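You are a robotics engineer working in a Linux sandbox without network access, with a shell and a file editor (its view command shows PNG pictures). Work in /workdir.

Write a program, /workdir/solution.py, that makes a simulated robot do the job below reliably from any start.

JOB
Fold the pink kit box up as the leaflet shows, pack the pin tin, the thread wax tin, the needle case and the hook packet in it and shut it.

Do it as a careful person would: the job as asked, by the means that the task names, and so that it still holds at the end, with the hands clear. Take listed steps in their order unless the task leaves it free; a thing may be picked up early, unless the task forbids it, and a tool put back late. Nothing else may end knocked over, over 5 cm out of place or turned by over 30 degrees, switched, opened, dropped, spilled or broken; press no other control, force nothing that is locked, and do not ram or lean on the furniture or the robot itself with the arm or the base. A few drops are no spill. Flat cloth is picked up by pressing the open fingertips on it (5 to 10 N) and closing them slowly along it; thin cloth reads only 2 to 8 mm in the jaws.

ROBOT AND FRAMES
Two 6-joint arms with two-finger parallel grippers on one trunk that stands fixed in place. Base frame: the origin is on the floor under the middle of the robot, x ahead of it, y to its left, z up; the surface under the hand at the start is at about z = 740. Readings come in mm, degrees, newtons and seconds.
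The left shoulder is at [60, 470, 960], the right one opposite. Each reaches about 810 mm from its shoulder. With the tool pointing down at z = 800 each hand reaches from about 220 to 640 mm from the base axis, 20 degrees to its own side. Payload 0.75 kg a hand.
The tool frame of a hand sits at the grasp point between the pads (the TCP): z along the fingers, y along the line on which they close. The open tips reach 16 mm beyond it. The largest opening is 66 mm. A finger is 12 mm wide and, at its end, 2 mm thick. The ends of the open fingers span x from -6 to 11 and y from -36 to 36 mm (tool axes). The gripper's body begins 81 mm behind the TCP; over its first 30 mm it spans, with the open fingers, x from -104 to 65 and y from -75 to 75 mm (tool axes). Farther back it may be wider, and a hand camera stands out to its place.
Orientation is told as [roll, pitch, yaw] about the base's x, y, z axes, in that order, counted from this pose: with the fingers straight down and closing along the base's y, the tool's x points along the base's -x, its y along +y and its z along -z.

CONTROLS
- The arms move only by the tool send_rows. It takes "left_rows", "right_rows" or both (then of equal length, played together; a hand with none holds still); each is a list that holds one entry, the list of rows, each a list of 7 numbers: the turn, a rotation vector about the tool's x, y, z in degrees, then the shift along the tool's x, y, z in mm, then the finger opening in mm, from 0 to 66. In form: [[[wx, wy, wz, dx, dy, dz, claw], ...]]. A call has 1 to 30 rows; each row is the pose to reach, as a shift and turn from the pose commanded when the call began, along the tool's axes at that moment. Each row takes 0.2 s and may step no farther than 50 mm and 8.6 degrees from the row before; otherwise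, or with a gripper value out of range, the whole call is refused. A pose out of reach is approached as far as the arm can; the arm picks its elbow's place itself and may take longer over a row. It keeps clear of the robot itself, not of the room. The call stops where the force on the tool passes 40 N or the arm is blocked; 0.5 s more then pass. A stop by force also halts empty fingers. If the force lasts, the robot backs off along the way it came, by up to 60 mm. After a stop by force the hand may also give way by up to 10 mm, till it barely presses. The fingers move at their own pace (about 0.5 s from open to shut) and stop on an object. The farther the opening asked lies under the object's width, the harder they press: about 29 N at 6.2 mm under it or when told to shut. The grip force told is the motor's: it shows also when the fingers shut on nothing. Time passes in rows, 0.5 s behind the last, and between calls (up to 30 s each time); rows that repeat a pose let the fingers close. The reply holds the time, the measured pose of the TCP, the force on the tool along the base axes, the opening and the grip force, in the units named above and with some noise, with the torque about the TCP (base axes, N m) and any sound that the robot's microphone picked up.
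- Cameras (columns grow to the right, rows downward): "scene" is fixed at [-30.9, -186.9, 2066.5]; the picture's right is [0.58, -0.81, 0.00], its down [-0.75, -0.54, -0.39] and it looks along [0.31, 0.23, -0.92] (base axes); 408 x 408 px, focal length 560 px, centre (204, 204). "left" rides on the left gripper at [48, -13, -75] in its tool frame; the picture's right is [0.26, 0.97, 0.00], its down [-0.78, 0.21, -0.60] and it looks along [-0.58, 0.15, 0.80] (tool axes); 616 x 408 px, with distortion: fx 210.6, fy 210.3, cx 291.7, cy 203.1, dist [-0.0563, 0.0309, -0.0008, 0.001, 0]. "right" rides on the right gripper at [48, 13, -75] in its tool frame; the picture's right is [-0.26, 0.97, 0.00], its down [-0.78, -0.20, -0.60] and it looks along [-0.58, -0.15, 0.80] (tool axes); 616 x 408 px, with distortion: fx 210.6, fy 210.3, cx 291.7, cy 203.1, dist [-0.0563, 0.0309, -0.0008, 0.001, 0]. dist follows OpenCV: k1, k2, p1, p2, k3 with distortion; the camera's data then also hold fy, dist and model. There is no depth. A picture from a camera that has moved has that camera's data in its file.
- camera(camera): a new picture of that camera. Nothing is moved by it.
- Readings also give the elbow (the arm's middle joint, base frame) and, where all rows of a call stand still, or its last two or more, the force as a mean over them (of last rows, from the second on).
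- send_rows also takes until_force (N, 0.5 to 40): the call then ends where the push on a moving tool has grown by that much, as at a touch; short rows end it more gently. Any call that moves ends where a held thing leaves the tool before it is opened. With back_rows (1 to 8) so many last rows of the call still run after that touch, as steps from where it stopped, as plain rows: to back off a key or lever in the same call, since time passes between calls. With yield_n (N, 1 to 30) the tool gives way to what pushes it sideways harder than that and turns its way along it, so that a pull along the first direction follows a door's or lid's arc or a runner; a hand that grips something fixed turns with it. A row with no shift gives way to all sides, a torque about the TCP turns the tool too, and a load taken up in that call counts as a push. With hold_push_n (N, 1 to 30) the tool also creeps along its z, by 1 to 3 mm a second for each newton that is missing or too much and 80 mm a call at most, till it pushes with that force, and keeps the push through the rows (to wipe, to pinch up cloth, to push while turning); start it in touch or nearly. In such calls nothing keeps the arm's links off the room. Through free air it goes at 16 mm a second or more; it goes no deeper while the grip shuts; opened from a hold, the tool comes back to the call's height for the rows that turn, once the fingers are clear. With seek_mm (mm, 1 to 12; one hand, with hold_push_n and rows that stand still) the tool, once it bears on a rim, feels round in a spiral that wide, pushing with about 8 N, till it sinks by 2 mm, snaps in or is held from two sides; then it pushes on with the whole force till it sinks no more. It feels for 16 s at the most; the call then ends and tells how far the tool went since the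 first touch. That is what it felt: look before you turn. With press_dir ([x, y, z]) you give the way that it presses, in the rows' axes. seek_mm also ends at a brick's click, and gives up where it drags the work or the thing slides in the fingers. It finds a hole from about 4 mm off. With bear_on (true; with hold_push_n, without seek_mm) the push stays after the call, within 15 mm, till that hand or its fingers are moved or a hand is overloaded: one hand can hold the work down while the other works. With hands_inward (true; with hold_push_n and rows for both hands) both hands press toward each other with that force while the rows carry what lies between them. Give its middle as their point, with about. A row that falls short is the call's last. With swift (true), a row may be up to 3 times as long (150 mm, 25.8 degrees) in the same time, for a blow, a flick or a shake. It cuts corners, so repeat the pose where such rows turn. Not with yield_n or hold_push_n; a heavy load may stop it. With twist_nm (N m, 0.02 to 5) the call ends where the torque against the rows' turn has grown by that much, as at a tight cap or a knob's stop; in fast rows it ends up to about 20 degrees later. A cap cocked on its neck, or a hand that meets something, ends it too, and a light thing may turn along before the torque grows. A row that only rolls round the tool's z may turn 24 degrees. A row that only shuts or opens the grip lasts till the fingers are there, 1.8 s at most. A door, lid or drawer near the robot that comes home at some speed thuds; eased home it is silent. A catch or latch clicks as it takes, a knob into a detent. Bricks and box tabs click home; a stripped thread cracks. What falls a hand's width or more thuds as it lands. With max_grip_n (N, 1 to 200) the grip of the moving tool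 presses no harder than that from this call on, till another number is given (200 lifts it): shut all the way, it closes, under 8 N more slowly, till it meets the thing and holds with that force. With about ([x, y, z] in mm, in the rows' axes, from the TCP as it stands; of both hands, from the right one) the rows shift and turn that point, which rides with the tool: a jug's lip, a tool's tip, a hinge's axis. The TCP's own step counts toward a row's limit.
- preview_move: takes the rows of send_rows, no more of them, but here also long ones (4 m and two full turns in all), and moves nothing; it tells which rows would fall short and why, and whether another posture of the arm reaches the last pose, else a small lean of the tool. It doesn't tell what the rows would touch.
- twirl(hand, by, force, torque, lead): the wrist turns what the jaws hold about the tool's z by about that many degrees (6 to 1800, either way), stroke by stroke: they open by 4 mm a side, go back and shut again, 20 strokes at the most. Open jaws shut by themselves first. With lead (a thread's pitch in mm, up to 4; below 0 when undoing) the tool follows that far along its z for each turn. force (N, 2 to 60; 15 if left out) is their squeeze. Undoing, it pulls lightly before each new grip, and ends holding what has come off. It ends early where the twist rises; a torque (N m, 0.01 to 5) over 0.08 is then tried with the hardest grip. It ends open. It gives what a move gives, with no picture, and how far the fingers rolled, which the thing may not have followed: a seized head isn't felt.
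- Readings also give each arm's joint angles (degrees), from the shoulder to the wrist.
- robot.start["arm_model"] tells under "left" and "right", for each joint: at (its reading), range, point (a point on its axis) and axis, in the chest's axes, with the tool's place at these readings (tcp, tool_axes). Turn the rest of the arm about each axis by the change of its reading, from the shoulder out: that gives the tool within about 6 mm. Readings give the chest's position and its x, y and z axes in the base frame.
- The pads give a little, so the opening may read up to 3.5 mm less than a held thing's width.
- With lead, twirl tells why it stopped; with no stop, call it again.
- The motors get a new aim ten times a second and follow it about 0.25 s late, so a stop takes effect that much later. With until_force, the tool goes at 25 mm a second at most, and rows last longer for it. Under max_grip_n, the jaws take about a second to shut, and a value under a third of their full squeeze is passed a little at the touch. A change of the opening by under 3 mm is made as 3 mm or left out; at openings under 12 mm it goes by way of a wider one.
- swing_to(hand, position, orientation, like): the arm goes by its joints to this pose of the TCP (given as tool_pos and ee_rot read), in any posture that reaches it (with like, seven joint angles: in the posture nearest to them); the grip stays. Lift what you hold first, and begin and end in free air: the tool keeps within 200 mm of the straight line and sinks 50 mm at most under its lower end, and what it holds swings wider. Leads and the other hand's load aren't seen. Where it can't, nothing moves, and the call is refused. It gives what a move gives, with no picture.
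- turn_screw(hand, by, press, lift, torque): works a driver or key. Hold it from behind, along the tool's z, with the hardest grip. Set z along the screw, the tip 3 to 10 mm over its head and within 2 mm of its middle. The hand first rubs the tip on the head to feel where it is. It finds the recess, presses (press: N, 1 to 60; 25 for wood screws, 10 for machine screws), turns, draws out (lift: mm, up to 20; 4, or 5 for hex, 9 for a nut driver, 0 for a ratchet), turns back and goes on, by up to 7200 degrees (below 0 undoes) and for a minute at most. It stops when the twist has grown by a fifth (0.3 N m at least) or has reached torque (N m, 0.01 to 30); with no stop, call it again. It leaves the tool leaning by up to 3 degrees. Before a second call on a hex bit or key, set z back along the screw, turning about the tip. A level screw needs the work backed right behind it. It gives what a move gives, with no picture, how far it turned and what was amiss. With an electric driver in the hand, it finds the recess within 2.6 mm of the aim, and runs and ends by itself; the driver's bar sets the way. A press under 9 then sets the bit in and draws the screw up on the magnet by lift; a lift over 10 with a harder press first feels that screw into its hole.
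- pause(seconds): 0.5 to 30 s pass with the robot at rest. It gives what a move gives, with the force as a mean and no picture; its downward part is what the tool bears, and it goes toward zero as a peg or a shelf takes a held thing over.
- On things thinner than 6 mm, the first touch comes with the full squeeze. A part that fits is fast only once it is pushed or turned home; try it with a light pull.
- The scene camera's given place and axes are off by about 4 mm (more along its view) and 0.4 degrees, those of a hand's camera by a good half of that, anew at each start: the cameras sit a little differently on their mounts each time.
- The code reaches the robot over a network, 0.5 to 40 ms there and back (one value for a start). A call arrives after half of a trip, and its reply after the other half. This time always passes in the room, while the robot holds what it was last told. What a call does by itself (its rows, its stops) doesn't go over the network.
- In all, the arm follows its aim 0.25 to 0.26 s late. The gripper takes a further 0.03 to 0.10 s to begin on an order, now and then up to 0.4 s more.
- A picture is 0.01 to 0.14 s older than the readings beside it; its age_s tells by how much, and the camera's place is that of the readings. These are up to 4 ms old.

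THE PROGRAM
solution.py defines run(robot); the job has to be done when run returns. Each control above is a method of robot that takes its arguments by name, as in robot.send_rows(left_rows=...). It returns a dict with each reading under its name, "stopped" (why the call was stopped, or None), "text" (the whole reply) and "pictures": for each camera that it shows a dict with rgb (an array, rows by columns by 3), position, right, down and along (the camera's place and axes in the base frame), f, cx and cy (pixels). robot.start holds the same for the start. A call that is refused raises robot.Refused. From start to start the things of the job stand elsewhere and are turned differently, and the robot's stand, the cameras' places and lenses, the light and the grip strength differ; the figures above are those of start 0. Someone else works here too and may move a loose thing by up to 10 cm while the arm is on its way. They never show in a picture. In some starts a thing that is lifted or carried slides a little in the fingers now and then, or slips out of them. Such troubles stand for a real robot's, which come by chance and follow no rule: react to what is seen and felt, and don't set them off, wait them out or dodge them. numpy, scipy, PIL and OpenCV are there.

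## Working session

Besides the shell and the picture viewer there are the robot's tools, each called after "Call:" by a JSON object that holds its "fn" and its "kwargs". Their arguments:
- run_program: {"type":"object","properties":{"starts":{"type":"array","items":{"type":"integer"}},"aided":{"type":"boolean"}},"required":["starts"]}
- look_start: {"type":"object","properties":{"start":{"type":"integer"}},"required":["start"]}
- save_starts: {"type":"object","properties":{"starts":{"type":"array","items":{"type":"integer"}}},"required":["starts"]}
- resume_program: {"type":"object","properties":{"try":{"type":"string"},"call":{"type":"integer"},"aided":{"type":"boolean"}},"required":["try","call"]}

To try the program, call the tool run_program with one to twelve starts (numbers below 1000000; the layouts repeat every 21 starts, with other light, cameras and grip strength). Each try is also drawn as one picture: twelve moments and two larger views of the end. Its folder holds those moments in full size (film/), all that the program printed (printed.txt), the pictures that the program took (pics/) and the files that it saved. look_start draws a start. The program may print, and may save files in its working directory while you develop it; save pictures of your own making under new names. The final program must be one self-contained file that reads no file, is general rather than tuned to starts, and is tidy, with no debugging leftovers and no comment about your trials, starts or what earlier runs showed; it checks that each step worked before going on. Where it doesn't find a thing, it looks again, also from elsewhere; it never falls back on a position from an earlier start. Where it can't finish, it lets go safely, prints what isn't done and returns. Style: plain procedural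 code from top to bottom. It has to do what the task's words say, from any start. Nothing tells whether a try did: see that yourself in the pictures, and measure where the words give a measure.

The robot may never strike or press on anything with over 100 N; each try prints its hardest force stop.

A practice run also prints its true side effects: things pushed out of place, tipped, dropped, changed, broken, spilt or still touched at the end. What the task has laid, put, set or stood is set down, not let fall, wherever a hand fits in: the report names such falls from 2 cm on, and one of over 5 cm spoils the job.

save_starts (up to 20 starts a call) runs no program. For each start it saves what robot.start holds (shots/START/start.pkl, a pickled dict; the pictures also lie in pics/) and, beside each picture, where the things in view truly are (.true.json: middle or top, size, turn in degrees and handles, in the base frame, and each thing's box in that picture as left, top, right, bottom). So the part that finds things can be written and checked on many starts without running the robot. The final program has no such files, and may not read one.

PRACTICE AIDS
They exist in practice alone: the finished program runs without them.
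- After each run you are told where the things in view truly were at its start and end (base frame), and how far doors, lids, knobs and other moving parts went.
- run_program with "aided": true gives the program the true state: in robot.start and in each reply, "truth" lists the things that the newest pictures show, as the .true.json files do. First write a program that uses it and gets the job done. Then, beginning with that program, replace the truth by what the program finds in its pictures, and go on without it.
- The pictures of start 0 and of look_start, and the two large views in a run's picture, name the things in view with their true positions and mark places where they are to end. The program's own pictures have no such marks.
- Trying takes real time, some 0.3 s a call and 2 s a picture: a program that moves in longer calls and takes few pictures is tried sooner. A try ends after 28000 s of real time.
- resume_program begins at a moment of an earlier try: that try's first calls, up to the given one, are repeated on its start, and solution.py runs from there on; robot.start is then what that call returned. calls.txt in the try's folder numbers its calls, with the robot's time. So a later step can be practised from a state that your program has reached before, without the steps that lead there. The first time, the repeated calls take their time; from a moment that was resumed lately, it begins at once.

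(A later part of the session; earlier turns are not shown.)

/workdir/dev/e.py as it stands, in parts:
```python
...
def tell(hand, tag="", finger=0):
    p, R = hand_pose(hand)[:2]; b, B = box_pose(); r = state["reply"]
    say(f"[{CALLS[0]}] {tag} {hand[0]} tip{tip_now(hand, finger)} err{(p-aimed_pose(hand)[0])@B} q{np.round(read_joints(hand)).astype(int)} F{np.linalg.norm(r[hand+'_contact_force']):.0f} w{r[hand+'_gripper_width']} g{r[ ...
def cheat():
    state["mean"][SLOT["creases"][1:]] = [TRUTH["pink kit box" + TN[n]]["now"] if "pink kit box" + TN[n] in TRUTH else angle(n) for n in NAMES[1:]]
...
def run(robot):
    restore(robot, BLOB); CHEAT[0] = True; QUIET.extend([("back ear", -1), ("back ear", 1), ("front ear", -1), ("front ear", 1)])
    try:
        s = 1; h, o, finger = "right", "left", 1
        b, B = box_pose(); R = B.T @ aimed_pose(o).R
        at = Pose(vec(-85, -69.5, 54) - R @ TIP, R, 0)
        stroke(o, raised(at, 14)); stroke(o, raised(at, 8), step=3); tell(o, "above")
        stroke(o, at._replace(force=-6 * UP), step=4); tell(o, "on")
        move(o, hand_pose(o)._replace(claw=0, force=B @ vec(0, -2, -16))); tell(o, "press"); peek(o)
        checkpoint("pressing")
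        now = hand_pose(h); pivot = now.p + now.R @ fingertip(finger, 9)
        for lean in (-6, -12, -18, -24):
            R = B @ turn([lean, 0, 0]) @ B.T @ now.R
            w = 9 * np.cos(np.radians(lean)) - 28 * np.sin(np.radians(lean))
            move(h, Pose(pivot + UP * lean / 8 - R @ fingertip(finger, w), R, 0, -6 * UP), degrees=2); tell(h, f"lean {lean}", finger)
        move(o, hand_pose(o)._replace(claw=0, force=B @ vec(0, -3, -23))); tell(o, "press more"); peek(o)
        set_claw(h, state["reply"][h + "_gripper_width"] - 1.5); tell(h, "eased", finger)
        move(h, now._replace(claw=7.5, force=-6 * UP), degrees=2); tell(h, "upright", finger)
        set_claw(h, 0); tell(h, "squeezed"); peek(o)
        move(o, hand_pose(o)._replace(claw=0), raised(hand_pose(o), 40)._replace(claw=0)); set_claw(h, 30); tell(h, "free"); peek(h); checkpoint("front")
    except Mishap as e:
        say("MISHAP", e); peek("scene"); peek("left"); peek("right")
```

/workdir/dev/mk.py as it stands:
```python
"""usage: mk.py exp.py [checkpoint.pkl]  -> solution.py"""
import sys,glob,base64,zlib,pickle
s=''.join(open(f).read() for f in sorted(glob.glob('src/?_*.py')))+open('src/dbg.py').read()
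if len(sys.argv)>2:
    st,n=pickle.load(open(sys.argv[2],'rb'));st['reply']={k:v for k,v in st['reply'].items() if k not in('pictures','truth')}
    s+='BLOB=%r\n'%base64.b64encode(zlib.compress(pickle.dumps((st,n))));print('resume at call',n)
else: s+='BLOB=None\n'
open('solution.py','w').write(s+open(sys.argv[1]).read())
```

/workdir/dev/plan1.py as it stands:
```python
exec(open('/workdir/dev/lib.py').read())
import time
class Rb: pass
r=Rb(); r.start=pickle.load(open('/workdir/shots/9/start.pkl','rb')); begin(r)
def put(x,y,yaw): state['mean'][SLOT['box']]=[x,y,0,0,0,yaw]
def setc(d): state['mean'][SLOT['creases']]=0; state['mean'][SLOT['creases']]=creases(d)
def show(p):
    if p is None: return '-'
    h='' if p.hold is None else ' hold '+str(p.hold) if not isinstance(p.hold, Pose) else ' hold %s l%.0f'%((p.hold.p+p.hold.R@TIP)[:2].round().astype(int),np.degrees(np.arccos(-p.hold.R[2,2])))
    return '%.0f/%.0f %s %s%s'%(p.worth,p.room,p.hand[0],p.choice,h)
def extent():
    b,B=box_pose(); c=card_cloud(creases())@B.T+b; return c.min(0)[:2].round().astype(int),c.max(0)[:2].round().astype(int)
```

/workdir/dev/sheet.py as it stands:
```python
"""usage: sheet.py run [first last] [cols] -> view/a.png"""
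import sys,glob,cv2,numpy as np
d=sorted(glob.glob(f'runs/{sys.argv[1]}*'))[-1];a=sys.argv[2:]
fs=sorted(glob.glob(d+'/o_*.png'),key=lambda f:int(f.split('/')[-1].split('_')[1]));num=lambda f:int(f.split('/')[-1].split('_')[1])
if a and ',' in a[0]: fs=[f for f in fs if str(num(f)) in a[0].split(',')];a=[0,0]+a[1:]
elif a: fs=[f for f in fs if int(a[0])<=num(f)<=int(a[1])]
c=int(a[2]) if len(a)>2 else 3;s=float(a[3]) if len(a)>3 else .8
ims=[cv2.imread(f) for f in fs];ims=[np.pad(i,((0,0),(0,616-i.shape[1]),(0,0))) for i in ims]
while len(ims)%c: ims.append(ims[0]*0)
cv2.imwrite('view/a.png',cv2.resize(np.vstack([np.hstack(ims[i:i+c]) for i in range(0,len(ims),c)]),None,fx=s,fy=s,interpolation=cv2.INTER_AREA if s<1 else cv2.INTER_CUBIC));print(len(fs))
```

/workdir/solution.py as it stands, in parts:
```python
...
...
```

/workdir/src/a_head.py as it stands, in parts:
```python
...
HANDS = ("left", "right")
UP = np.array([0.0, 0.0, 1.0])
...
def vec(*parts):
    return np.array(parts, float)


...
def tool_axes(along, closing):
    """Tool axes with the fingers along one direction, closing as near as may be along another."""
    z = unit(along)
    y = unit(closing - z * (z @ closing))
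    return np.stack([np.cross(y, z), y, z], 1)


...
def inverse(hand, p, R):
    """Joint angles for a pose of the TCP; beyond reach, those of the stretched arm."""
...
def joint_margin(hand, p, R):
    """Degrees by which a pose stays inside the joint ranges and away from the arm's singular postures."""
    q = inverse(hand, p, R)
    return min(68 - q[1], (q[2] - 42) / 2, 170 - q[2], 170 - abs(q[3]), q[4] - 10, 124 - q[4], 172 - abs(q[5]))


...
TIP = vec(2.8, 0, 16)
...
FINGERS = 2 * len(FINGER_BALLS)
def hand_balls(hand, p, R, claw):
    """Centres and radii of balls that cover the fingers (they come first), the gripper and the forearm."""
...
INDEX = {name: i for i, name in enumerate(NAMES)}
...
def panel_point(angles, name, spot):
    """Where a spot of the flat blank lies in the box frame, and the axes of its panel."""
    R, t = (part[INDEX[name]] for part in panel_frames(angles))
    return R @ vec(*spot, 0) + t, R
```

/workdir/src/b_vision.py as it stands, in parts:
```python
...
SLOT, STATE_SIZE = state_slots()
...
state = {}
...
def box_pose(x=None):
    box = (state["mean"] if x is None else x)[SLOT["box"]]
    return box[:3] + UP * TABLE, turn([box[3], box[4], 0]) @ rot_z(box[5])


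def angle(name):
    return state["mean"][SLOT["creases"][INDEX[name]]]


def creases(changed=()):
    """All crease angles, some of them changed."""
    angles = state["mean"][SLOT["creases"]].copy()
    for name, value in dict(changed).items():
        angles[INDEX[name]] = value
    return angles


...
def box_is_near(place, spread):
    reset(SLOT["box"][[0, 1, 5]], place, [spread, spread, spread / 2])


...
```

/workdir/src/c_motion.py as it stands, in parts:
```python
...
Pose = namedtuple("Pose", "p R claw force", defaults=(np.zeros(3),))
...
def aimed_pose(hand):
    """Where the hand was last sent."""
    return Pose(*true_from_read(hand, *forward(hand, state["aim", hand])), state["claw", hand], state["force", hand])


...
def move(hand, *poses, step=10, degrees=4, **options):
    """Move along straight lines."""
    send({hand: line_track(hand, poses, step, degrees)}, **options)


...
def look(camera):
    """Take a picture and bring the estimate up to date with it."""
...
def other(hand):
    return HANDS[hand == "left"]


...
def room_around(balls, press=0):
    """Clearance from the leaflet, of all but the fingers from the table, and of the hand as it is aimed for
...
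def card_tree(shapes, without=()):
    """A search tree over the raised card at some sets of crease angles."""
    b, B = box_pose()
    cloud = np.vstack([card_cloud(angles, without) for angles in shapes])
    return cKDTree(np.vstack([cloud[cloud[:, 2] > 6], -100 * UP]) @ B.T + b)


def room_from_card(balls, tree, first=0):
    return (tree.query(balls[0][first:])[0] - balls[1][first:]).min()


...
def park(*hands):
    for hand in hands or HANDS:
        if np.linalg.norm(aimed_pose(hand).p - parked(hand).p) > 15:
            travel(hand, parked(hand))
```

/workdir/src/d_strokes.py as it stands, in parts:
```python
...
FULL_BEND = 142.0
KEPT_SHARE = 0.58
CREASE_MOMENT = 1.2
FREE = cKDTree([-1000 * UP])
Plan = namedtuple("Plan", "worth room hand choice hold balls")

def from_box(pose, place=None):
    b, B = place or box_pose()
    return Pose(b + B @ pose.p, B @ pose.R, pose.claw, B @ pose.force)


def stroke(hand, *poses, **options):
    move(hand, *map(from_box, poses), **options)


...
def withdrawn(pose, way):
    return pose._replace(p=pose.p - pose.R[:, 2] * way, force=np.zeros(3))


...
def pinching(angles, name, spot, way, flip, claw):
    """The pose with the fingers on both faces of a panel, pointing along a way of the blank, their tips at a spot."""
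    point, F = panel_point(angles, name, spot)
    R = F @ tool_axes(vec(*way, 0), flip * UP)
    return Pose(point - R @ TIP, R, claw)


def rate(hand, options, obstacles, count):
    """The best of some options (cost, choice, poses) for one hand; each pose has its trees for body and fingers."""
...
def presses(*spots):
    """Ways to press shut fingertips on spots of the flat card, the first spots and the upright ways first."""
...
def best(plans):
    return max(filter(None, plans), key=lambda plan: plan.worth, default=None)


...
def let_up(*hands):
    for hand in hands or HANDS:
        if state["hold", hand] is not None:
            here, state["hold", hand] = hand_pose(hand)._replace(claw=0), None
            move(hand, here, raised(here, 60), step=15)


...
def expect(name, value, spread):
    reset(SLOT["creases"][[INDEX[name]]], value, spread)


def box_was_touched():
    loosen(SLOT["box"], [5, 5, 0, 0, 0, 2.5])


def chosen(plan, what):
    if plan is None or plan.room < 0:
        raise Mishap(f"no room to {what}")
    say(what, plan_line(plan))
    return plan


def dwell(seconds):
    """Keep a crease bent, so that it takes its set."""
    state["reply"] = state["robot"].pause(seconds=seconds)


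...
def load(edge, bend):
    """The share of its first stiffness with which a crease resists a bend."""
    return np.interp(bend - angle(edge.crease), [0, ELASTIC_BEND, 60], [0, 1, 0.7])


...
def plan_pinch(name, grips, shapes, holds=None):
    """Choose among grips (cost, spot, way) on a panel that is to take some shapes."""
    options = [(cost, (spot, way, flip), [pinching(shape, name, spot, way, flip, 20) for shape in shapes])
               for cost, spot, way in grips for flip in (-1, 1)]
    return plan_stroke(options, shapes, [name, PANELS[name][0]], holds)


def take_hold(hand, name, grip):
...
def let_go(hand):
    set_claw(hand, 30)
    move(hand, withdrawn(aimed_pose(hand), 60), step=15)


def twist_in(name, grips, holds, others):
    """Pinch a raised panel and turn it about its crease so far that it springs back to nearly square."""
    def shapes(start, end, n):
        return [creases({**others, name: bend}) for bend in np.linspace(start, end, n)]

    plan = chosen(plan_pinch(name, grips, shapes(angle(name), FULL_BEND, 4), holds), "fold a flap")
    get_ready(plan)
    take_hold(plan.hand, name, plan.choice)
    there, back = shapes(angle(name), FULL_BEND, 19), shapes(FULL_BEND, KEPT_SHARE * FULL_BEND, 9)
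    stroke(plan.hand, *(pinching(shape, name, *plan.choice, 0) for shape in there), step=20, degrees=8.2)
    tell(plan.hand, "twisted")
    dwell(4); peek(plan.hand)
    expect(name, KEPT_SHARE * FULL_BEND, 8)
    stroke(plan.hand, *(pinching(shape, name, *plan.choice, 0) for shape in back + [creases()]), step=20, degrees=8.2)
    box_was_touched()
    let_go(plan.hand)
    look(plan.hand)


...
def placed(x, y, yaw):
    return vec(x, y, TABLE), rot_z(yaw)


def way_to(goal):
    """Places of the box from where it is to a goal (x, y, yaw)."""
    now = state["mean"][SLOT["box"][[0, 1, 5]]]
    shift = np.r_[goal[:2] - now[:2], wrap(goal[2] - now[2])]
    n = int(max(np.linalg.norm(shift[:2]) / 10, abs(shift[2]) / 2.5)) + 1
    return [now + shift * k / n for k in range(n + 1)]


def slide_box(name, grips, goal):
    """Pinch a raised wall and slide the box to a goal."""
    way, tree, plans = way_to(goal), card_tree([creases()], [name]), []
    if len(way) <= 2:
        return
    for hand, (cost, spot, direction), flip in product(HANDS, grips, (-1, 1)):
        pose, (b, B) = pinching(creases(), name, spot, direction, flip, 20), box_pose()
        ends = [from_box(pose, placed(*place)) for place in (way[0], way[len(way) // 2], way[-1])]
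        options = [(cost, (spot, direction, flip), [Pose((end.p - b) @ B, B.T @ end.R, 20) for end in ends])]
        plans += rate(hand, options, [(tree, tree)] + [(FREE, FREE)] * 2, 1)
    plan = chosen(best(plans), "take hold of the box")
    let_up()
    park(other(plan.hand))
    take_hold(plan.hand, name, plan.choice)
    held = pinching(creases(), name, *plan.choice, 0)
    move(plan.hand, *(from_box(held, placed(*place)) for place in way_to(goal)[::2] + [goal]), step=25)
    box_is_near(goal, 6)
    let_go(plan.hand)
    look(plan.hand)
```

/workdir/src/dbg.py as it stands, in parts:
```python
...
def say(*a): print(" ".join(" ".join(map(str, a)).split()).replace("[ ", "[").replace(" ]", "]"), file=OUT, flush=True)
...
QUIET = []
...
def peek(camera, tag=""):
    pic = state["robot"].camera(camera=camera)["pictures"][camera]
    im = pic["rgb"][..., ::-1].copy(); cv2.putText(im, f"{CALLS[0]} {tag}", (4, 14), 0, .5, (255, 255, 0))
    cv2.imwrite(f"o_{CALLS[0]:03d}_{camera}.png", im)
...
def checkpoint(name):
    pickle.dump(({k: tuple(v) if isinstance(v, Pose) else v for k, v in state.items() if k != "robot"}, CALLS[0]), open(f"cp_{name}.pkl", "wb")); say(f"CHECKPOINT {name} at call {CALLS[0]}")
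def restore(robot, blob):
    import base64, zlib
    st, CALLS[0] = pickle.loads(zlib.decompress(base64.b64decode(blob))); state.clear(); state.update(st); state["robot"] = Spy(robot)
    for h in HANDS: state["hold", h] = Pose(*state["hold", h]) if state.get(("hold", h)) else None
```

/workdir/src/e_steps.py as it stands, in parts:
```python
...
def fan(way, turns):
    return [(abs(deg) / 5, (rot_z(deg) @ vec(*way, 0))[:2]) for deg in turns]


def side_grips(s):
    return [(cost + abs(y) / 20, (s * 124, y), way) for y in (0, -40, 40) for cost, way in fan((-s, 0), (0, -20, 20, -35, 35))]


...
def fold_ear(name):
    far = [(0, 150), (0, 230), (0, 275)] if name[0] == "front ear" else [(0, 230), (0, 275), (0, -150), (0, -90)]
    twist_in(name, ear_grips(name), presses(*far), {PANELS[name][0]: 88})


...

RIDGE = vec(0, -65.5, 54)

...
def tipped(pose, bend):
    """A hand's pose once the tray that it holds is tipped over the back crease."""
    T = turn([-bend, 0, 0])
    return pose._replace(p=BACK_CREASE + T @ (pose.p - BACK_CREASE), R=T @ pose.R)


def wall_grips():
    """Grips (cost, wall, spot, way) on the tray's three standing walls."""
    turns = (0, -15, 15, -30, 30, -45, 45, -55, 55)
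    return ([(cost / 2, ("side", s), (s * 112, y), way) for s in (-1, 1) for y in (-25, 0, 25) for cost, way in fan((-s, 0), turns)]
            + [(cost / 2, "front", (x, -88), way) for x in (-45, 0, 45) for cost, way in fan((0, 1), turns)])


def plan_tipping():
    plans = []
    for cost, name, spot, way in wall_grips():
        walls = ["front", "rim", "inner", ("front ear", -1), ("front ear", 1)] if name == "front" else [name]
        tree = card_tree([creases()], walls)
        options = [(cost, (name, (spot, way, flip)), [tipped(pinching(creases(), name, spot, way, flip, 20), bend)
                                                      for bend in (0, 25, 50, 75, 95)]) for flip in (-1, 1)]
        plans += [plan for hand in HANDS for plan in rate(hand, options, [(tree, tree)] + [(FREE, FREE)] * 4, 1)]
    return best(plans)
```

View /workdir/start0/pics/000_scene.png

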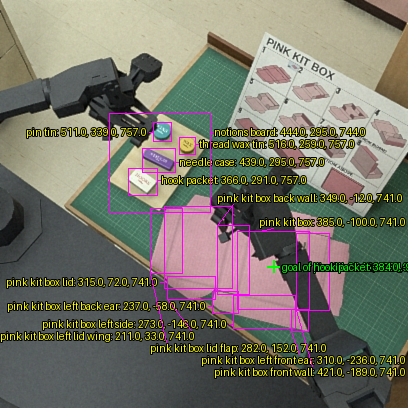

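```bash
cd /workdir && cat dev/lib.py && cat > /tmp/t.py <<'E'
exec(open('/workdir/dev/plan1.py').read())
T={("side",-1):91,("side",1):91,"front":90,"rim":84,"inner":96,("front ear",-1):90,("front ear",1):90,("back ear",-1):82,("back ear",1):82}
setc(T)
for pl in [(330,-85,-50),(320,-80,-55),(320,-60,-65),(310,-40,-75),(305,0,-90),(350,-85,-40),(340,-100,-45),(330,-110,-40),(320,-110,-50)]:
    put(*pl); t=time.time(); print(pl, extent(), show(plan_tipping()), round(time.time()-t,1))
E
python3 /tmp/t.py
```

```text
import glob,pickle,sys
exec(''.join(open(f).read() for f in sorted(glob.glob('/workdir/src/?_*.py'))))
np.set_printoptions(precision=2,suppress=True,linewidth=200)
def jac(h,q):
    p,R=forward(h,q);J=np.zeros((6,6))
    for j in range(6):
        p1,R1=forward(h,q+1e-3*(np.arange(6)==j));J[:,j]=np.r_[(p1-p)/1000,np.radians(rotvec(R1@R.T))]/np.radians(1e-3)
    return J
(330, -85, -50) (array([ 213, -205]), array([602, 163])) 4/4 l (('side', -1), ((-112, -25), array([1., 0.]), 1)) 0.5
(320, -80, -55) (array([ 206, -200]), array([603, 159])) -3/0 l ('front', ((45, -88), array([0.5 , 0.87]), 1)) 0.5
(320, -60, -65) (array([ 214, -178]), array([617, 156])) -5/-2 l (('side', -1), ((-112, 0), array([0.87, 0.5 ]), -1)) 0.5
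(310, -40, -75) (array([ 216, -152]), array([612, 146])) - 0.4
(305, 0, -90) (array([ 233, -132]), array([597, 132])) - 0.4
(350, -85, -40) (array([ 230, -202]), array([598, 187])) 16/16 l (('side', -1), ((-112, -25), array([1., 0.]), 1)) 0.6
(340, -100, -45) (array([ 221, -219]), array([600, 160])) 9/9 l (('side', -1), ((-112, -25), array([1., 0.]), 1)) 0.5
(330, -110, -40) (array([ 210, -227]), array([578, 162])) 6/6 l (('side', -1), ((-112, -25), array([1., 0.]), 1)) 0.5
(320, -110, -50) (array([ 203, -230]), array([592, 138])) 2/2 l (('side', -1), ((-112, -25), array([1., 0.]), 1)) 0.5
```

```bash
cd /workdir && python3 - <<'E'
import json
t=json.load(open([f for f in __import__('glob').glob('shots/9/pics/*scene.true.json')][0]))
for e in (t if isinstance(t,list) else t.get('things',t)): print(e)
E
ls view | head -30
```

```text
{'name': 'pink kit box', 'centre': [448.0, -71.0, 741.0], 'size': [193.0, 143.0, 3.0], 'yaw': 0.0, 'tilt': 0, 'foot_top_z': [740.0, 743.0], 'box': [239, 166, 296, 241]}
{'name': 'pin tin', 'centre': [528.0, 374.0, 757.0], 'size': [50.0, 49.0, 18.0], 'yaw': -88.0, 'tilt': 0, 'foot_top_z': [748.0, 766.0], 'box': [85, 156, 106, 172]}
{'name': 'pink kit box inside', 'top': [448.0, -69.0, 743.0], 'size': [166.0, 106.0], 'yaw': 0.0}
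{'name': 'thread wax tin', 'centre': [532.0, 294.0, 757.0], 'size': [44.0, 43.0, 18.0], 'yaw': -88.0, 'tilt': 0, 'foot_top_z': [748.0, 766.0], 'box': [118, 153, 136, 172]}
{'name': 'needle case', 'centre': [455.0, 331.0, 757.0], 'size': [85.0, 28.0, 18.0], 'yaw': -84.0, 'tilt': 0, 'foot_top_z': [748.0, 766.0], 'box': [92, 184, 127, 197]}
{'name': 'hook packet', 'centre': [382.0, 328.0, 757.0], 'size': [65.0, 40.0, 18.0], 'yaw': -93.0, 'tilt': 0, 'foot_top_z': [748.0, 766.0], 'box': [93, 209, 122, 228]}
{'name': 'notions board', 'centre': [460.0, 331.0, 744.0], 'size': [160.0, 240.0, 8.0], 'yaw': -88.0, 'tilt': 0, 'foot_top_z': [740.0, 748.0], 'box': [75, 145, 144, 237]}
{'name': 'pink kit box left side', 'centre': [328.0, -71.0, 741.0], 'moves': 'turns', 'axis': [0.0, 1.0, 0.0], 'pivot': [352.0, -71.0, 741.0], 'now': 0.0, 'shut_open': [90.0, 0.0], 'box': [238, 239, 294, 261]}
{'name': 'pink kit box left back ear', 'centre': [328.0, 25.0, 741.0], 'handles': [[338.0, 45.0, 741.0]], 'moves': 'turns', 'axis': [1.0, 0.0, 0.0], 'pivot': [327.0, -2.0, 741.0], 'now': 0.0, 'shut_open': [90.0, 0.0], 'box': [216, 239, 239, 257]}
{'name': 'pink kit box lid flap', 'centre': [449.0, 201.0, 741.0], 'handles': [[449.0, 214.0, 741.0]], 'moves': 'turns', 'axis': [1.0, 0.0, 0.0], 'pivot': [449.0, 182.0, 741.0], 'now': 0.0, 'shut_open': [90.0, 0.0], 'box': [151, 165, 171, 231]}
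{'name': 'pink kit box left lid wing', 'centre': [339.0, 119.0, 741.0], 'handles': [[325.0, 130.0, 741.0]], 'moves': 'turns', 'axis': [0.0, 1.0, 0.0], 'pivot': [357.0, 116.0, 741.0], 'now': 0.0, 'shut_open': [90.0, 0.0], 'box': [168, 233, 216, 251]}
{'name': 'pink kit box left front ear', 'centre': [328.0, -168.0, 741.0], 'handles': [[337.0, -191.0, 741.0]], 'moves': 'turns', 'axis': [-1.0, 0.0, 0.0], 'pivot': [327.0, -139.0, 741.0], 'now': -0.0, 'shut_open': [90.0, 0.0], 'box': [294, 253, 315, 261]}
{'name': 'pink kit box back wall', 'centre': [449.0, 25.0, 741.0], 'moves': 'turns', 'axis': [1.0, 0.0, 0.0], 'pivot': [449.0, 1.0, 741.0], 'now': -0.0, 'shut_open': [90.0, 0.0], 'box': [218, 165, 241, 238]}
{'name': 'pink kit box lid', 'centre': [449.0, 115.0, 741.0], 'moves': 'turns', 'axis': [1.0, 0.0, 0.0], 'pivot': [449.0, 49.0, 741.0], 'now': 0.0, 'shut_open': [90.0, 0.0], 'box': [165, 163, 222, 236]}
{'name': 'pink kit box front wall', 'centre': [448.0, -167.0, 741.0], 'moves': 'turns', 'axis': [-1.0, 0.0, 0.0], 'pivot': [448.0, -143.0, 741.0], 'now': -0.0, 'shut_open': [90.0, 0.0], 'box': [296, 169, 315, 226]}
{'name': 'pink kit box wall top', 'centre': [448.0, -194.0, 741.0], 'moves': 'turns', 'axis': [-1.0, 0.0, 0.0], 'pivot': [448.0, -191.0, 741.0], 'now': -0.0, 'shut_open': [90.0, 0.0], 'box': [315, 171, 318, 226]}
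a.png
cal005.pkl
pts.npy
r0.png
s0.png
scenes_a.png
scenes_b.png
```

```bash
cd /workdir && python3 - <<'E'
import re
s=open('src/d_strokes.py').read()
s=s.replace('''    point, F = panel_point(angles, name, spot)
    R = F @ tool_axes(vec(*way, 0), flip * UP)
    return Pose(point - R @ TIP, R, claw)
''','''    point, F = panel_point(angles, name, spot)
    R = F @ tool_axes(vec(*way, 0), flip * UP)
    return Pose(point + F[:, 2] * DOUBLE_WALL / 2 * (name == "front") - R @ TIP, R, claw)
''')
s=s.replace('''CREASE_MOMENT = 1.2
''','''CREASE_MOMENT = 1.2
DOUBLE_WALL = 6.7
''')
s=s.replace('''def twist_in(name, grips, holds, others):
    """Pinch a raised panel and turn it about its crease so far that it springs back to nearly square."""''','''def twist_in(name, grips, holds, others, top=FULL_BEND):
    """Pinch a raised panel and turn it about its crease to a top angle, from which it springs back part of the way."""''')
s=s.replace('shapes(angle(name), FULL_BEND, 4), holds)','shapes(angle(name), top, 4), holds)')
s=s.replace('shapes(angle(name), FULL_BEND, 19), shapes(FULL_BEND, KEPT_SHARE * FULL_BEND, 9)','shapes(angle(name), top, int(top / 7.4)), shapes(top, KEPT_SHARE * top, int(top / 15))')
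s=s.replace('expect(name, KEPT_SHARE * FULL_BEND, 8)','expect(name, KEPT_SHARE * top, 8)')
open('src/d_strokes.py','w').write(s)
s=open('src/e_steps.py').read()
s=s.replace('RIDGE = vec(0, -65.5, 54)','RIDGE = vec(0, -69.5, 54)')
s=s.rstrip()+'''


def raise_back(goal):
    """Tip the tray over onto the lid, which the mat keeps flat, set it down again and slide it to a goal."""
    plan = chosen(plan_tipping(), "tip the tray")
    name, grip = plan.choice
    let_up()
    park(other(plan.hand))
    take_hold(plan.hand, name, grip)
    held = pinching(creases(), name, *grip, 0)
    stroke(plan.hand, *(tipped(held, bend)._replace(force=-UP * min(4, bend / 4)) for bend in np.linspace(0, 94, 13)),
           step=30, degrees=8.2)
    tell(plan.hand, "tipped"); dwell(4); peek("scene"); tell(plan.hand, "held")
    stroke(plan.hand, *(tipped(held, bend) for bend in np.linspace(94, 0, 13)), step=30, degrees=8.2)
    expect("back", KEPT_SHARE * 90, 8)
    expect("lid", 0, 4)
    box_was_touched()
    let_go(plan.hand)
    look(plan.hand)


# ---------------------------------------------------------------- the wings and the flap

FLOOR_SPOTS = [(x, y) for y in (-20, 10) for x in (0, -45, 45)]


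def flap_grips():
    return [(cost, (s * 58, 275), way) for s in (-1, 1) for cost, way in fan((-s, 0), (0, -15, 15, -30, 30, -45, 45))]


def wing_grips(s):
    return [(cost + abs(y - 195) / 10, (s * 111, y), way) for y in (195, 215, 175)
            for cost, way in fan((-s, 0), (0, -15, 15, -30, 30))]
'''
open('src/e_steps.py','w').write(s)
E
cat > /tmp/t.py <<'E'
exec(open('/workdir/dev/plan1.py').read())
T={("side",-1):91,("side",1):91,"front":90,"rim":84,"inner":96,("front ear",-1):90,("front ear",1):90,("back ear",-1):82,("back ear",1):82,"back":53}
for pl in [(380,0,-90),(350,0,-90),(410,0,-90),(350,-85,-40),(370,-30,-70)]:
    setc(T); put(*pl); t=time.time(); print(pl, extent())
    for name,grips,top in (("flap",flap_grips(),142),(("wing",-1),wing_grips(-1),105),(("wing",1),wing_grips(1),105)):
        print('  ',name,show(plan_pinch(name,grips,[creases({name:b}) for b in np.linspace(0,top,4)],presses(*FLOOR_SPOTS))), round(time.time()-t,1))
        state['mean'][SLOT['creases'][INDEX[name]]]=.58*top
E
python3 /tmp/t.py
```

```text
(380, 0, -90) (array([ 308, -132]), array([584, 132]))
   flap - 0.1
   ('wing', -1) 15/21 l ((-111, 215), array([ 0.97, -0.26]), -1) hold [  0 -20] l15 1.7
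   ('wing', 1) 15/21 r ((111, 215), array([-0.97, -0.26]), 1) hold [  0 -20] l15 2.9
(350, 0, -90) (array([ 278, -132]), array([554, 132]))
   flap - 0.1
   ('wing', -1) 16/25 l ((-111, 175), array([ 0.87, -0.5 ]), -1) hold [  0 -20] l15 1.9
   ('wing', 1) 16/25 r ((111, 175), array([-0.87, -0.5 ]), 1) hold [  0 -20] l15 3.9
(410, 0, -90) (array([ 338, -132]), array([614, 132]))
   flap - 0.1
   ('wing', -1) 11/15 l ((-111, 195), array([ 0.97, -0.26]), -1) hold [  0 -20] l15 1.9
   ('wing', 1) 11/15 r ((111, 195), array([-0.97, -0.26]), 1) hold [  0 -20] l15 3.1
(350, -85, -40) (array([ 230, -202]), array([558, 127]))
   flap - 0.1
   ('wing', -1) - 0.1
   ('wing', 1) - 0.2
(370, -30, -70) (array([ 270, -145]), array([588, 151]))
   flap - 0.1
   ('wing', -1) 8/14 l ((-111, 195), array([ 0.87, -0.5 ]), -1) hold [  0 -20] l0 1.4
   ('wing', 1) - 1.5
```

```bash
cd /workdir && cat > /tmp/t.py <<'E'
exec(open('/workdir/dev/plan1.py').read())
T={("side",-1):91,("side",1):91,"front":90,"rim":84,"inner":96,("front ear",-1):90,("front ear",1):90,("back ear",-1):82,("back ear",1):82,"back":53}
setc(T); put(350,0,-90)
for cost,spot,way in flap_grips()[:7]:
  for flip in (-1,1):
    out=[]
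    for b in (0,47,95,142):
        sh=creases({"flap":b}); p=from_box(pinching(sh,"flap",spot,way,flip,20)); bl=hand_balls("left",*p[:3])
        out.append(f"{inverse('left',p.p,p.R).round().astype(int)} m{joint_margin('left',p.p,p.R):.0f} a{room_around(bl):.0f} b{room_from_card(bl,card_tree([sh]),FINGERS):.0f} f{room_from_card(bl,card_tree([sh],['flap','lid'])):.0f}")
    print(way,flip,' | '.join(out))
E
python3 /tmp/t.py
```

```text
[1. 0.] -1 [ 22  55  70 103  72 -91] m13 a66 b7 f7 | [  23   52   77  105   72 -141] m16 a95 b5 f5 | [ 24  51  82 107  73 167] m5 a81 b6 f-7 | [ 24  53  82 107  73 117] m15 a57 b5 f-16
[1. 0.] 1 [ 22  55  71 104  72  88] m13 a51 b21 f16 | [ 23  53  77 105  73  38] m15 a36 b19 f6 | [ 23  52  80 106  73 -13] m16 a39 b4 f-10 | [ 23  54  80 107  73 -62] m14 a59 b6 f-14
[ 0.97 -0.26] -1 [ 21  57  57  84  74 -74] m8 a64 b23 f23 | [  24   44   80   92   60 -131] m19 a113 b17 f17 | [ 27  41  95 115  57 160] m12 a95 b14 f7 | [ 28  50  95 128  70 103] m18 a51 b-0 f-15
[ 0.97 -0.26] 1 [ 21  57  59  84  74 105] m8 a65 b43 f25 | [24 45 80 92 60 48] m19 a72 b39 f19 | [ 27  42  94 115  58 -19] m26 a76 b18 f4 | [ 27  50  94 127  70 -76] m18 a52 b-0 f-15
[0.97 0.26] -1 [  24   57   78  123   77 -105] m11 a68 b-4 f-4 | [  23   61   70  115   85 -145] m7 a77 b5 f-2 | [ 22  63  63 102  87 174] m-2 a68 b3 f-13 | [ 22  60  63  91  82 132] m8 a64 b10 f-11
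[0.97 0.26] 1 [ 24  57  79 123  77  74] m11 a27 b-0 f-0 | [ 23  62  69 115  85  35] m6 a7 b1 f-6 | [ 22  64  61 102  87  -5] m4 a9 b2 f-12 | [ 22  61  61  91  82 -46] m7 a46 b11 f-8
[ 0.87 -0.5 ] -1 [ 22  65  32  67  84 -54] m-5 a63 b44 f34 | [  27   39   78   73   50 -114] m18 a129 b37 f30 | [ 32  34 102 129  41 152] m20 a108 b25 f21 | [ 33  49 102 151  72  91] m19 a45 b-6 f-10
[ 0.87 -0.5 ] 1 [ 22  64  36  67  83 123] m-3 a63 b54 f32 | [27 40 79 74 50 65] m18 a112 b54 f28 | [ 32  35 102 129  41 -28] m30 a105 b37 f18 | [ 33  49 102 151  71 -89] m19 a46 b-6 f-12
[0.87 0.5 ] -1 [  28   61   81  141   84 -114] m7 a42 b-13 f-13 | [  25   72   58  124   96 -145] m-4 a26 b-13 f-15 | [  22   81   30  103   99 -171] m-13 a30 b5 f-9 | [ 22  74  31  81  95 151] m-6 a56 b21 f-4
[0.87 0.5 ] 1 [ 28  61  81 142  84  66] m7 a11 b-17 f-17 | [ 25  73  56 124  95  36] m-5 a-14 b-14 f-15 | [ 23  84  23 104  98  12] m-16 a-11 b7 f-12 | [ 22  77  24  81  95 -25] m-9 a32 b14 f-2
[ 0.71 -0.71] -1 [ 24  73  11  56  99 -42] m-15 a61 b54 f40 | [ 31  37  72  48  47 -90] m15 a144 b54 f37 | [ 39  30 105 156  24 132] m14 a119 b43 f29 | [ 41  49 105 175  75  81] m-5 a40 b-8 f-8
[ 0.71 -0.71] 1 [ 24  73  11  56  99 138] m-15 a62 b54 f40 | [30 37 73 48 47 89] m16 a141 b54 f36 | [ 38  30 105 154  25 -47] m15 a117 b54 f27 | [ 40  49 105 174  75 -98] m-4 a41 b-8 f-8
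[0.71 0.71] -1 [  33   66   79  159   92 -119] m2 a6 b-17 f-17 | [  28   86   37  136  101 -139] m-18 a-17 b-15 f-16 | [  24   91   11  109  110 -162] m-23 a-15 b21 f-8 | [ 23  82  11  77 109 162] m-15 a27 b36 f2
[0.71 0.71] 1 [ 34  66  79 159  92  61] m2 a3 b-29 f-29 | [ 28  88  33 136 100  42] m-20 a-24 b-16 f-16 | [ 24  91  11 109 109  18] m-23 a-22 b14 f-5 | [ 24  82  11  78 109 -18] m-15 a24 b22 f3
```

```bash
cd /workdir && python3 - <<'E'
s=open('src/e_steps.py').read()
s=s.replace('''    return [(cost, (s * 58, 275), way) for s in (-1, 1) for cost, way in fan((-s, 0), (0, -15, 15, -30, 30, -45, 45))]
''','''    return [(0, (-np.round(60 * way[0]), 275), way) for _, way in fan((0, -1), range(-90, 91, 15))]
''')
open('src/e_steps.py','w').write(s)
E
cat > /tmp/t.py <<'E'
exec(open('/workdir/dev/plan1.py').read())
T={("side",-1):91,("side",1):91,"front":90,"rim":84,"inner":96,("front ear",-1):90,("front ear",1):90,("back ear",-1):82,("back ear",1):82,"back":53}
for pl in [(380,0,-90),(350,0,-90),(330,0,-90),(350,60,-90),(350,-85,-40),(350,-30,-70),(340,30,-70),(360,0,-50)]:
    setc(T); put(*pl); t=time.time(); print(pl, extent())
    for name,grips,top in (("flap",flap_grips(),110),("flap",flap_grips(),125)):
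        print('  ',name,show(plan_pinch(name,grips,[creases({name:b}) for b in np.linspace(0,top,4)],presses(*FLOOR_SPOTS))), round(time.time()-t,1))
E
python3 /tmp/t.py
```

```text
(380, 0, -90) (array([ 308, -132]), array([584, 132]))
   flap 5/5 l ((np.float64(-58.0), 275), array([ 0.97, -0.26]), 1) hold [  0 -20] l0 3.8
   flap - 3.9
(350, 0, -90) (array([ 278, -132]), array([554, 132]))
   flap 5/5 l ((np.float64(-58.0), 275), array([ 0.97, -0.26]), 1) hold [  0 -20] l0 4.4
   flap -2/-2 l ((np.float64(-52.0), 275), array([ 0.87, -0.5 ]), 1) hold [  0 -20] l0 8.5
(330, 0, -90) (array([ 258, -132]), array([534, 132]))
   flap 11/11 l ((np.float64(-52.0), 275), array([ 0.87, -0.5 ]), 1) hold [  0 -20] l0 4.0
   flap 3/3 l ((np.float64(-52.0), 275), array([ 0.87, -0.5 ]), 1) hold [  0 -20] l0 8.4
(350, 60, -90) (array([278, -72]), array([554, 192]))
   flap 12/13 l ((np.float64(-52.0), 275), array([ 0.87, -0.5 ]), 1) hold [  0 -20] l15 3.9
   flap 2/3 l ((np.float64(-52.0), 275), array([ 0.87, -0.5 ]), 1) hold [  0 -20] l15 5.8
(350, -85, -40) (array([ 230, -202]), array([558, 127]))
   flap 22/25 l ((np.float64(-30.0), 275), array([ 0.5 , -0.87]), -1) hold [ 45 -20] l15 2.0
   flap 2/5 l ((np.float64(-30.0), 275), array([ 0.5 , -0.87]), -1) hold [ 45 -20] l15 4.0
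(350, -30, -70) (array([ 250, -145]), array([568, 151]))
   flap 5/5 l ((np.float64(-58.0), 275), array([ 0.97, -0.26]), 1) hold [  0 -20] l0 2.8
   flap - 2.9
(340, 30, -70) (array([240, -85]), array([558, 211]))
   flap 13/15 l ((np.float64(-30.0), 275), array([ 0.5 , -0.87]), -1) hold [  0 -20] l25 1.4
   flap 1/4 l ((np.float64(-30.0), 275), array([ 0.5 , -0.87]), -1) hold [ 45 -20] l15 2.7
(360, 0, -50) (array([ 243, -120]), array([572, 208]))
   flap 22/25 l ((np.float64(-30.0), 275), array([ 0.5 , -0.87]), -1) hold [ 45 -20] l15 1.2
   flap 1/4 l ((np.float64(-30.0), 275), array([ 0.5 , -0.87]), -1) hold [ 45 -20] l15 2.5
```

```bash
cd /workdir && python3 - <<'E'
s=open('src/d_strokes.py').read()
a=s.index('def slide_box')
s=s[:a]+'''def wall_tree(name):
    """A search tree over the raised card but for one wall."""
    return card_tree([creases()], ["front", "rim", "inner", ("front ear", -1), ("front ear", 1)] if name == "front" else [name])


def plan_slide(grips, goal):
    way, plans, (b, B) = way_to(goal), [], box_pose()
    trees = {name: wall_tree(name) for name in {grip[1] for grip in grips}}
    for hand, (cost, name, spot, direction), flip in product(HANDS, grips, (-1, 1)):
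        pose = pinching(creases(), name, spot, direction, flip, 20)
        ends = [from_box(pose, placed(*place)) for place in (way[0], way[len(way) // 2], way[-1])]
        options = [(cost, (name, (spot, direction, flip)), [Pose((end.p - b) @ B, B.T @ end.R, 20) for end in ends])]
        plans += rate(hand, options, [(trees[name],) * 2] + [(FREE, FREE)] * 2, 1)
    return best(plans)


def slide_box(grips, goal):
    """Pinch a raised wall by one of some grips (cost, wall, spot, way) and slide the box to a goal."""
    if len(way_to(goal)) <= 2:
        return
    plan = chosen(plan_slide(grips, goal), "take hold of the box")
    let_up()
    park(other(plan.hand))
    take_hold(plan.hand, *plan.choice)
    held = pinching(creases(), plan.choice[0], *plan.choice[1], 0)
    move(plan.hand, *(from_box(held, placed(*place)) for place in way_to(goal)[::2] + [goal]), step=25)
    box_is_near(goal, 6)
    let_go(plan.hand)
    look(plan.hand)
'''
open('src/d_strokes.py','w').write(s)
s=open('src/e_steps.py').read()
s=s.replace('''    return [(cost + abs(y) / 20, (s * 124, y), way) for y in (0, -40, 40) for cost, way in fan((-s, 0), (0, -20, 20, -35, 35))]''',
'''    return [(cost + abs(y) / 20, ("side", s), (s * 124, y), way)
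            for y in (0, -40, 40) for cost, way in fan((-s, 0), (0, -20, 20, -35, 35))]''')
s=s.replace('''        walls = ["front", "rim", "inner", ("front ear", -1), ("front ear", 1)] if name == "front" else [name]
        tree = card_tree([creases()], walls)
''','''        tree = wall_tree(name)
''')
s=s.replace('def raise_back(goal):','def raise_back():').replace('set it down again and slide it to a goal','and set it down again')
s=s.replace('(-np.round(60 * way[0]), 275)','(-round(60 * way[0]), 275)')
s+='''

def fold_flap():
    twist_in("flap", flap_grips(), presses(*FLOOR_SPOTS), {}, 112)


def fold_wing(s):
    twist_in(("wing", s), wing_grips(s), presses(*FLOOR_SPOTS), {}, 105)
'''
open('src/e_steps.py','w').write(s)
E
cat dev/common.py > dev/e.py; cat >> dev/e.py <<'E'
def run(robot):
    restore(robot, BLOB); QUIET.extend([("front ear", -1), ("front ear", 1)]); cheat()
    try:
        move("right", withdrawn(aimed_pose("right"), 70), step=15); park(); look("scene")
        slide_box(wall_grips(), vec(350, -85, -40)); checkpoint("pretip")
        raise_back(); checkpoint("back")
        fold_flap(); checkpoint("flap")
        slide_box(wall_grips(), vec(350, 0, -90)); checkpoint("turned")
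        fold_wing(-1); fold_wing(1); let_up(); park(); look("scene"); checkpoint("wings")
    except Mishap as e:
        say("MISHAP", e); peek("scene"); peek("left"); peek("right")
E
python3 dev/mk.py dev/e.py runs/042_start9/cp_front.pkl
```

```text
resume at call 231
```

Call:
{"fn": "resume_program", "kwargs": {"try": "042_start9", "call": 231, "aided": true}}

```text
start 9: the program ran to its end; ended at 533 s after 33 calls; force stops 0; side effects: kitbox is still touched; picture: runs/043_start9/film.png
truly, at the start (base frame, mm): pink kit box middle [448.0, -71.0, 741.0], turned 0.0 degrees; pin tin middle [528.0, 374.0, 757.0], turned -88.0 degrees; pink kit box inside top [448.0, -69.0, 743.0], turned 0.0 degrees; thread wax tin middle [532.0, 294.0, 757.0], turned -88.0 degrees; needle case middle [455.0, 331.0, 757.0], turned -84.0 degrees; hook packet middle [382.0, 328.0, 757.0], turned -93.0 degrees; notions board middle [460.0, 331.0, 744.0], turned -88.0 degrees; pink kit box left side middle [328.0, -71.0, 741.0], turned to 0.0 degrees (shut 90.0, open 0.0); pink kit box left back ear middle [328.0, 25.0, 741.0], turned to 0.0 degrees (shut 90.0, open 0.0); pink kit box lid flap middle [449.0, 201.0, 741.0], turned to 0.0 degrees (shut 90.0, open 0.0); pink kit box left lid wing middle [339.0, 119.0, 741.0], turned to 0.0 degrees (shut 90.0, open 0.0); pink kit box left front ear middle [328.0, -168.0, 741.0], turned to -0.0 degrees (shut 90.0, open 0.0); pink kit box back wall middle [449.0, 25.0, 741.0], turned to -0.0 degrees (shut 90.0, open 0.0); pink kit box lid middle [449.0, 115.0, 741.0], turned to 0.0 degrees (shut 90.0, open 0.0); pink kit box front wall middle [448.0, -167.0, 741.0], turned to -0.0 degrees (shut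 90.0, open 0.0); pink kit box wall top middle [448.0, -194.0, 741.0], turned to -0.0 degrees (shut 90.0, open 0.0)
truly, at the end (base frame, mm): pink kit box middle [362.0, -86.0, 741.0], turned -39.0 degrees; pink kit box inside top [363.0, -84.0, 743.0], turned -39.0 degrees; thread wax tin middle [532.0, 294.0, 757.0], turned -88.0 degrees; needle case middle [455.0, 331.0, 757.0], turned -84.0 degrees; hook packet middle [382.0, 328.0, 757.0], turned -93.0 degrees; pink kit box right side middle [438.0, -147.0, 766.0], turned to 88.8 degrees (shut 90.0, open 0.0); pink kit box inner wall middle [322.0, -136.0, 767.0], turned to 96.3 degrees (shut 90.0, open 0.0); pink kit box front wall middle [317.0, -142.0, 766.0], turned to 89.4 degrees (shut 90.0, open 0.0); pink kit box wall top middle [319.0, -139.0, 790.0], turned to 82.8 degrees (shut 90.0, open 0.0); pink kit box right back ear middle [462.0, -74.0, 766.0], turned to 82.9 degrees (shut 90.0, open 0.0); pink kit box lid flap middle [517.0, 106.0, 840.0], turned to 0.2 degrees (shut 90.0, open 0.0); pink kit box back wall middle [420.0, -14.0, 754.0], turned to 30.5 degrees (shut 90.0, open 0.0); pink kit box left side middle [287.0, -25.0, 766.0], turned to 89.7 degrees (shut 90.0, open 0.0); pink kit box left back ear middle [352.0, 13.0, 766.0], turned to 84.4 degrees (shut 90.0, open 0.0); pink kit box left lid wing middle [385.0, 119.0, 800.0], turned to 0.3 degrees (shut 90.0, open 0.0); pink kit box lid middle [470.0, 48.0, 798.0], turned to -1.4 degrees (shut 90.0, open 0.0)
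truly, parts that move: pink kit box left side turns from 90 (shut) to 0 (open) degrees: 0 at the start, 0 to 91.6 on the way, 89.7 at the end; pink kit box left back ear turns from 90 (shut) to 0 (open) degrees: 0 at the start, 0 to 89.1 on the way, 84.4 at the end; pink kit box lid flap turns from 90 (shut) to 0 (open) degrees: 0 at the start, 0 to 0.2 on the way, 0.2 at the end; pink kit box left lid wing turns from 90 (shut) to 0 (open) degrees: 0 at the start, 0 to 0.3 on the way, 0.3 at the end; pink kit box left front ear turns from 90 (shut) to 0 (open) degrees: -0 at the start, -0 to -0 on the way, -0 at the end; pink kit box back wall turns from 90 (shut) to 0 (open) degrees: -0 at the start, -0.7 to 83.1 on the way, 30.5 at the end; pink kit box lid turns from 90 (shut) to 0 (open) degrees: 0 at the start, -1.4 to 0.2 on the way, -1.4 at the end; pink kit box front wall turns from 90 (shut) to 0 (open) degrees: -0 at the start, -0 to 90.6 on the way, 89.4 at the end
```

```bash
cd /workdir && cat runs/043_start9/dbg.txt; ls runs/043_start9; python3 dev/sheet.py 043_start9 230 270 3 0.8
```

```text
[235] look scene 491/498 EST [387. -109.5 -19.2] front=89 rim=83 inner=96 ssi-=91 bea-=82 ssi+=91 bea+=81 TRUE (395,-108,2,-19) front=89 rim=83 inner=96 ssi-=92 bea-=82 ssi+=91
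take hold of the box PLAN 25/25 r (('side', -1), ((-112, 0), array([1., 0.]), -1))
[237] look right 661/686 EST [386.4 -109.3 -19.4] front=89 rim=83 inner=96 ssi-=91 bea-=82 ssi+=91 bea+=81 TRUE (395,-108,2,-19) front=89 rim=83 inner=96 ssi-=92 bea-=82 ssi+=91 bea+=81
[243] look right 634/659 EST [349. -87.3 -39.6] front=89 rim=83 inner=96 ssi-=91 bea-=82 ssi+=92 bea+=81 TRUE (360,-85,2,-39) front=90 rim=83 inner=96 ssi-=92 bea-=82 ssi+=91 bea+=81
CHECKPOINT pretip at call 243
tip the tray PLAN 16/16 l (('side', -1), ((-112, -25), array([1., 0.]), 1))
[246] look left 339/345 EST [350.9 -89. -39.8] front=89 rim=83 inner=96 ssi-=90 bea-=82 ssi+=92 bea+=81 TRUE (360,-85,2,-39) front=90 rim=83 inner=96 ssi-=92 bea-=82 ssi+=91 bea+=81
[249] tipped l tip[-97.6 90.4 69.5] err[-1.1 -3.6 0.6] q[33 62 76 84 97 -137] F17 w1.7 g33.6 (409,-22,73,-41,t83) front=89 rim=83 inner=96 back=83 ssi-=89 bea-=89 ssi+=89 bea+=89
[251] held l tip[-96.8 91.4 69.1] err[-0.4 -2.5 0.5] q[33 62 76 84 98 -137] F12 w1.7 g33.5 (410,-22,73,-41,t83) front=89 rim=83 inner=96 back=83 ssi-=89 bea-=89 ssi+=89 bea+=89
[255] look left 339/340 EST [352.7 -89.7 -39.8] front=89 rim=83 inner=96 back=52 ssi-=90 bea-=82 ssi+=92 bea+=81 TRUE (362,-86,1,-39) front=89 rim=83 inner=96 back=30 lid=-1 ssi-=90 bea-=84 ssi+=89 bea+=83
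CHECKPOINT back at call 255
fold a flap PLAN 22/25 l ((-30, 275), array([0.5, -0.9]), -1) hold [45 -20] l15
MISHAP the box is not where it was expected
calls.txt
cp_back.pkl
cp_pretip.pkl
dbg.txt
film
film.png
o_235_scene.png
o_237_right.png
o_243_right.png
o_246_left.png
o_251_scene.png
o_255_left.png
o_262_scene.png
o_263_left.png
o_264_right.png
pics
printed.txt
solution.py
9
```

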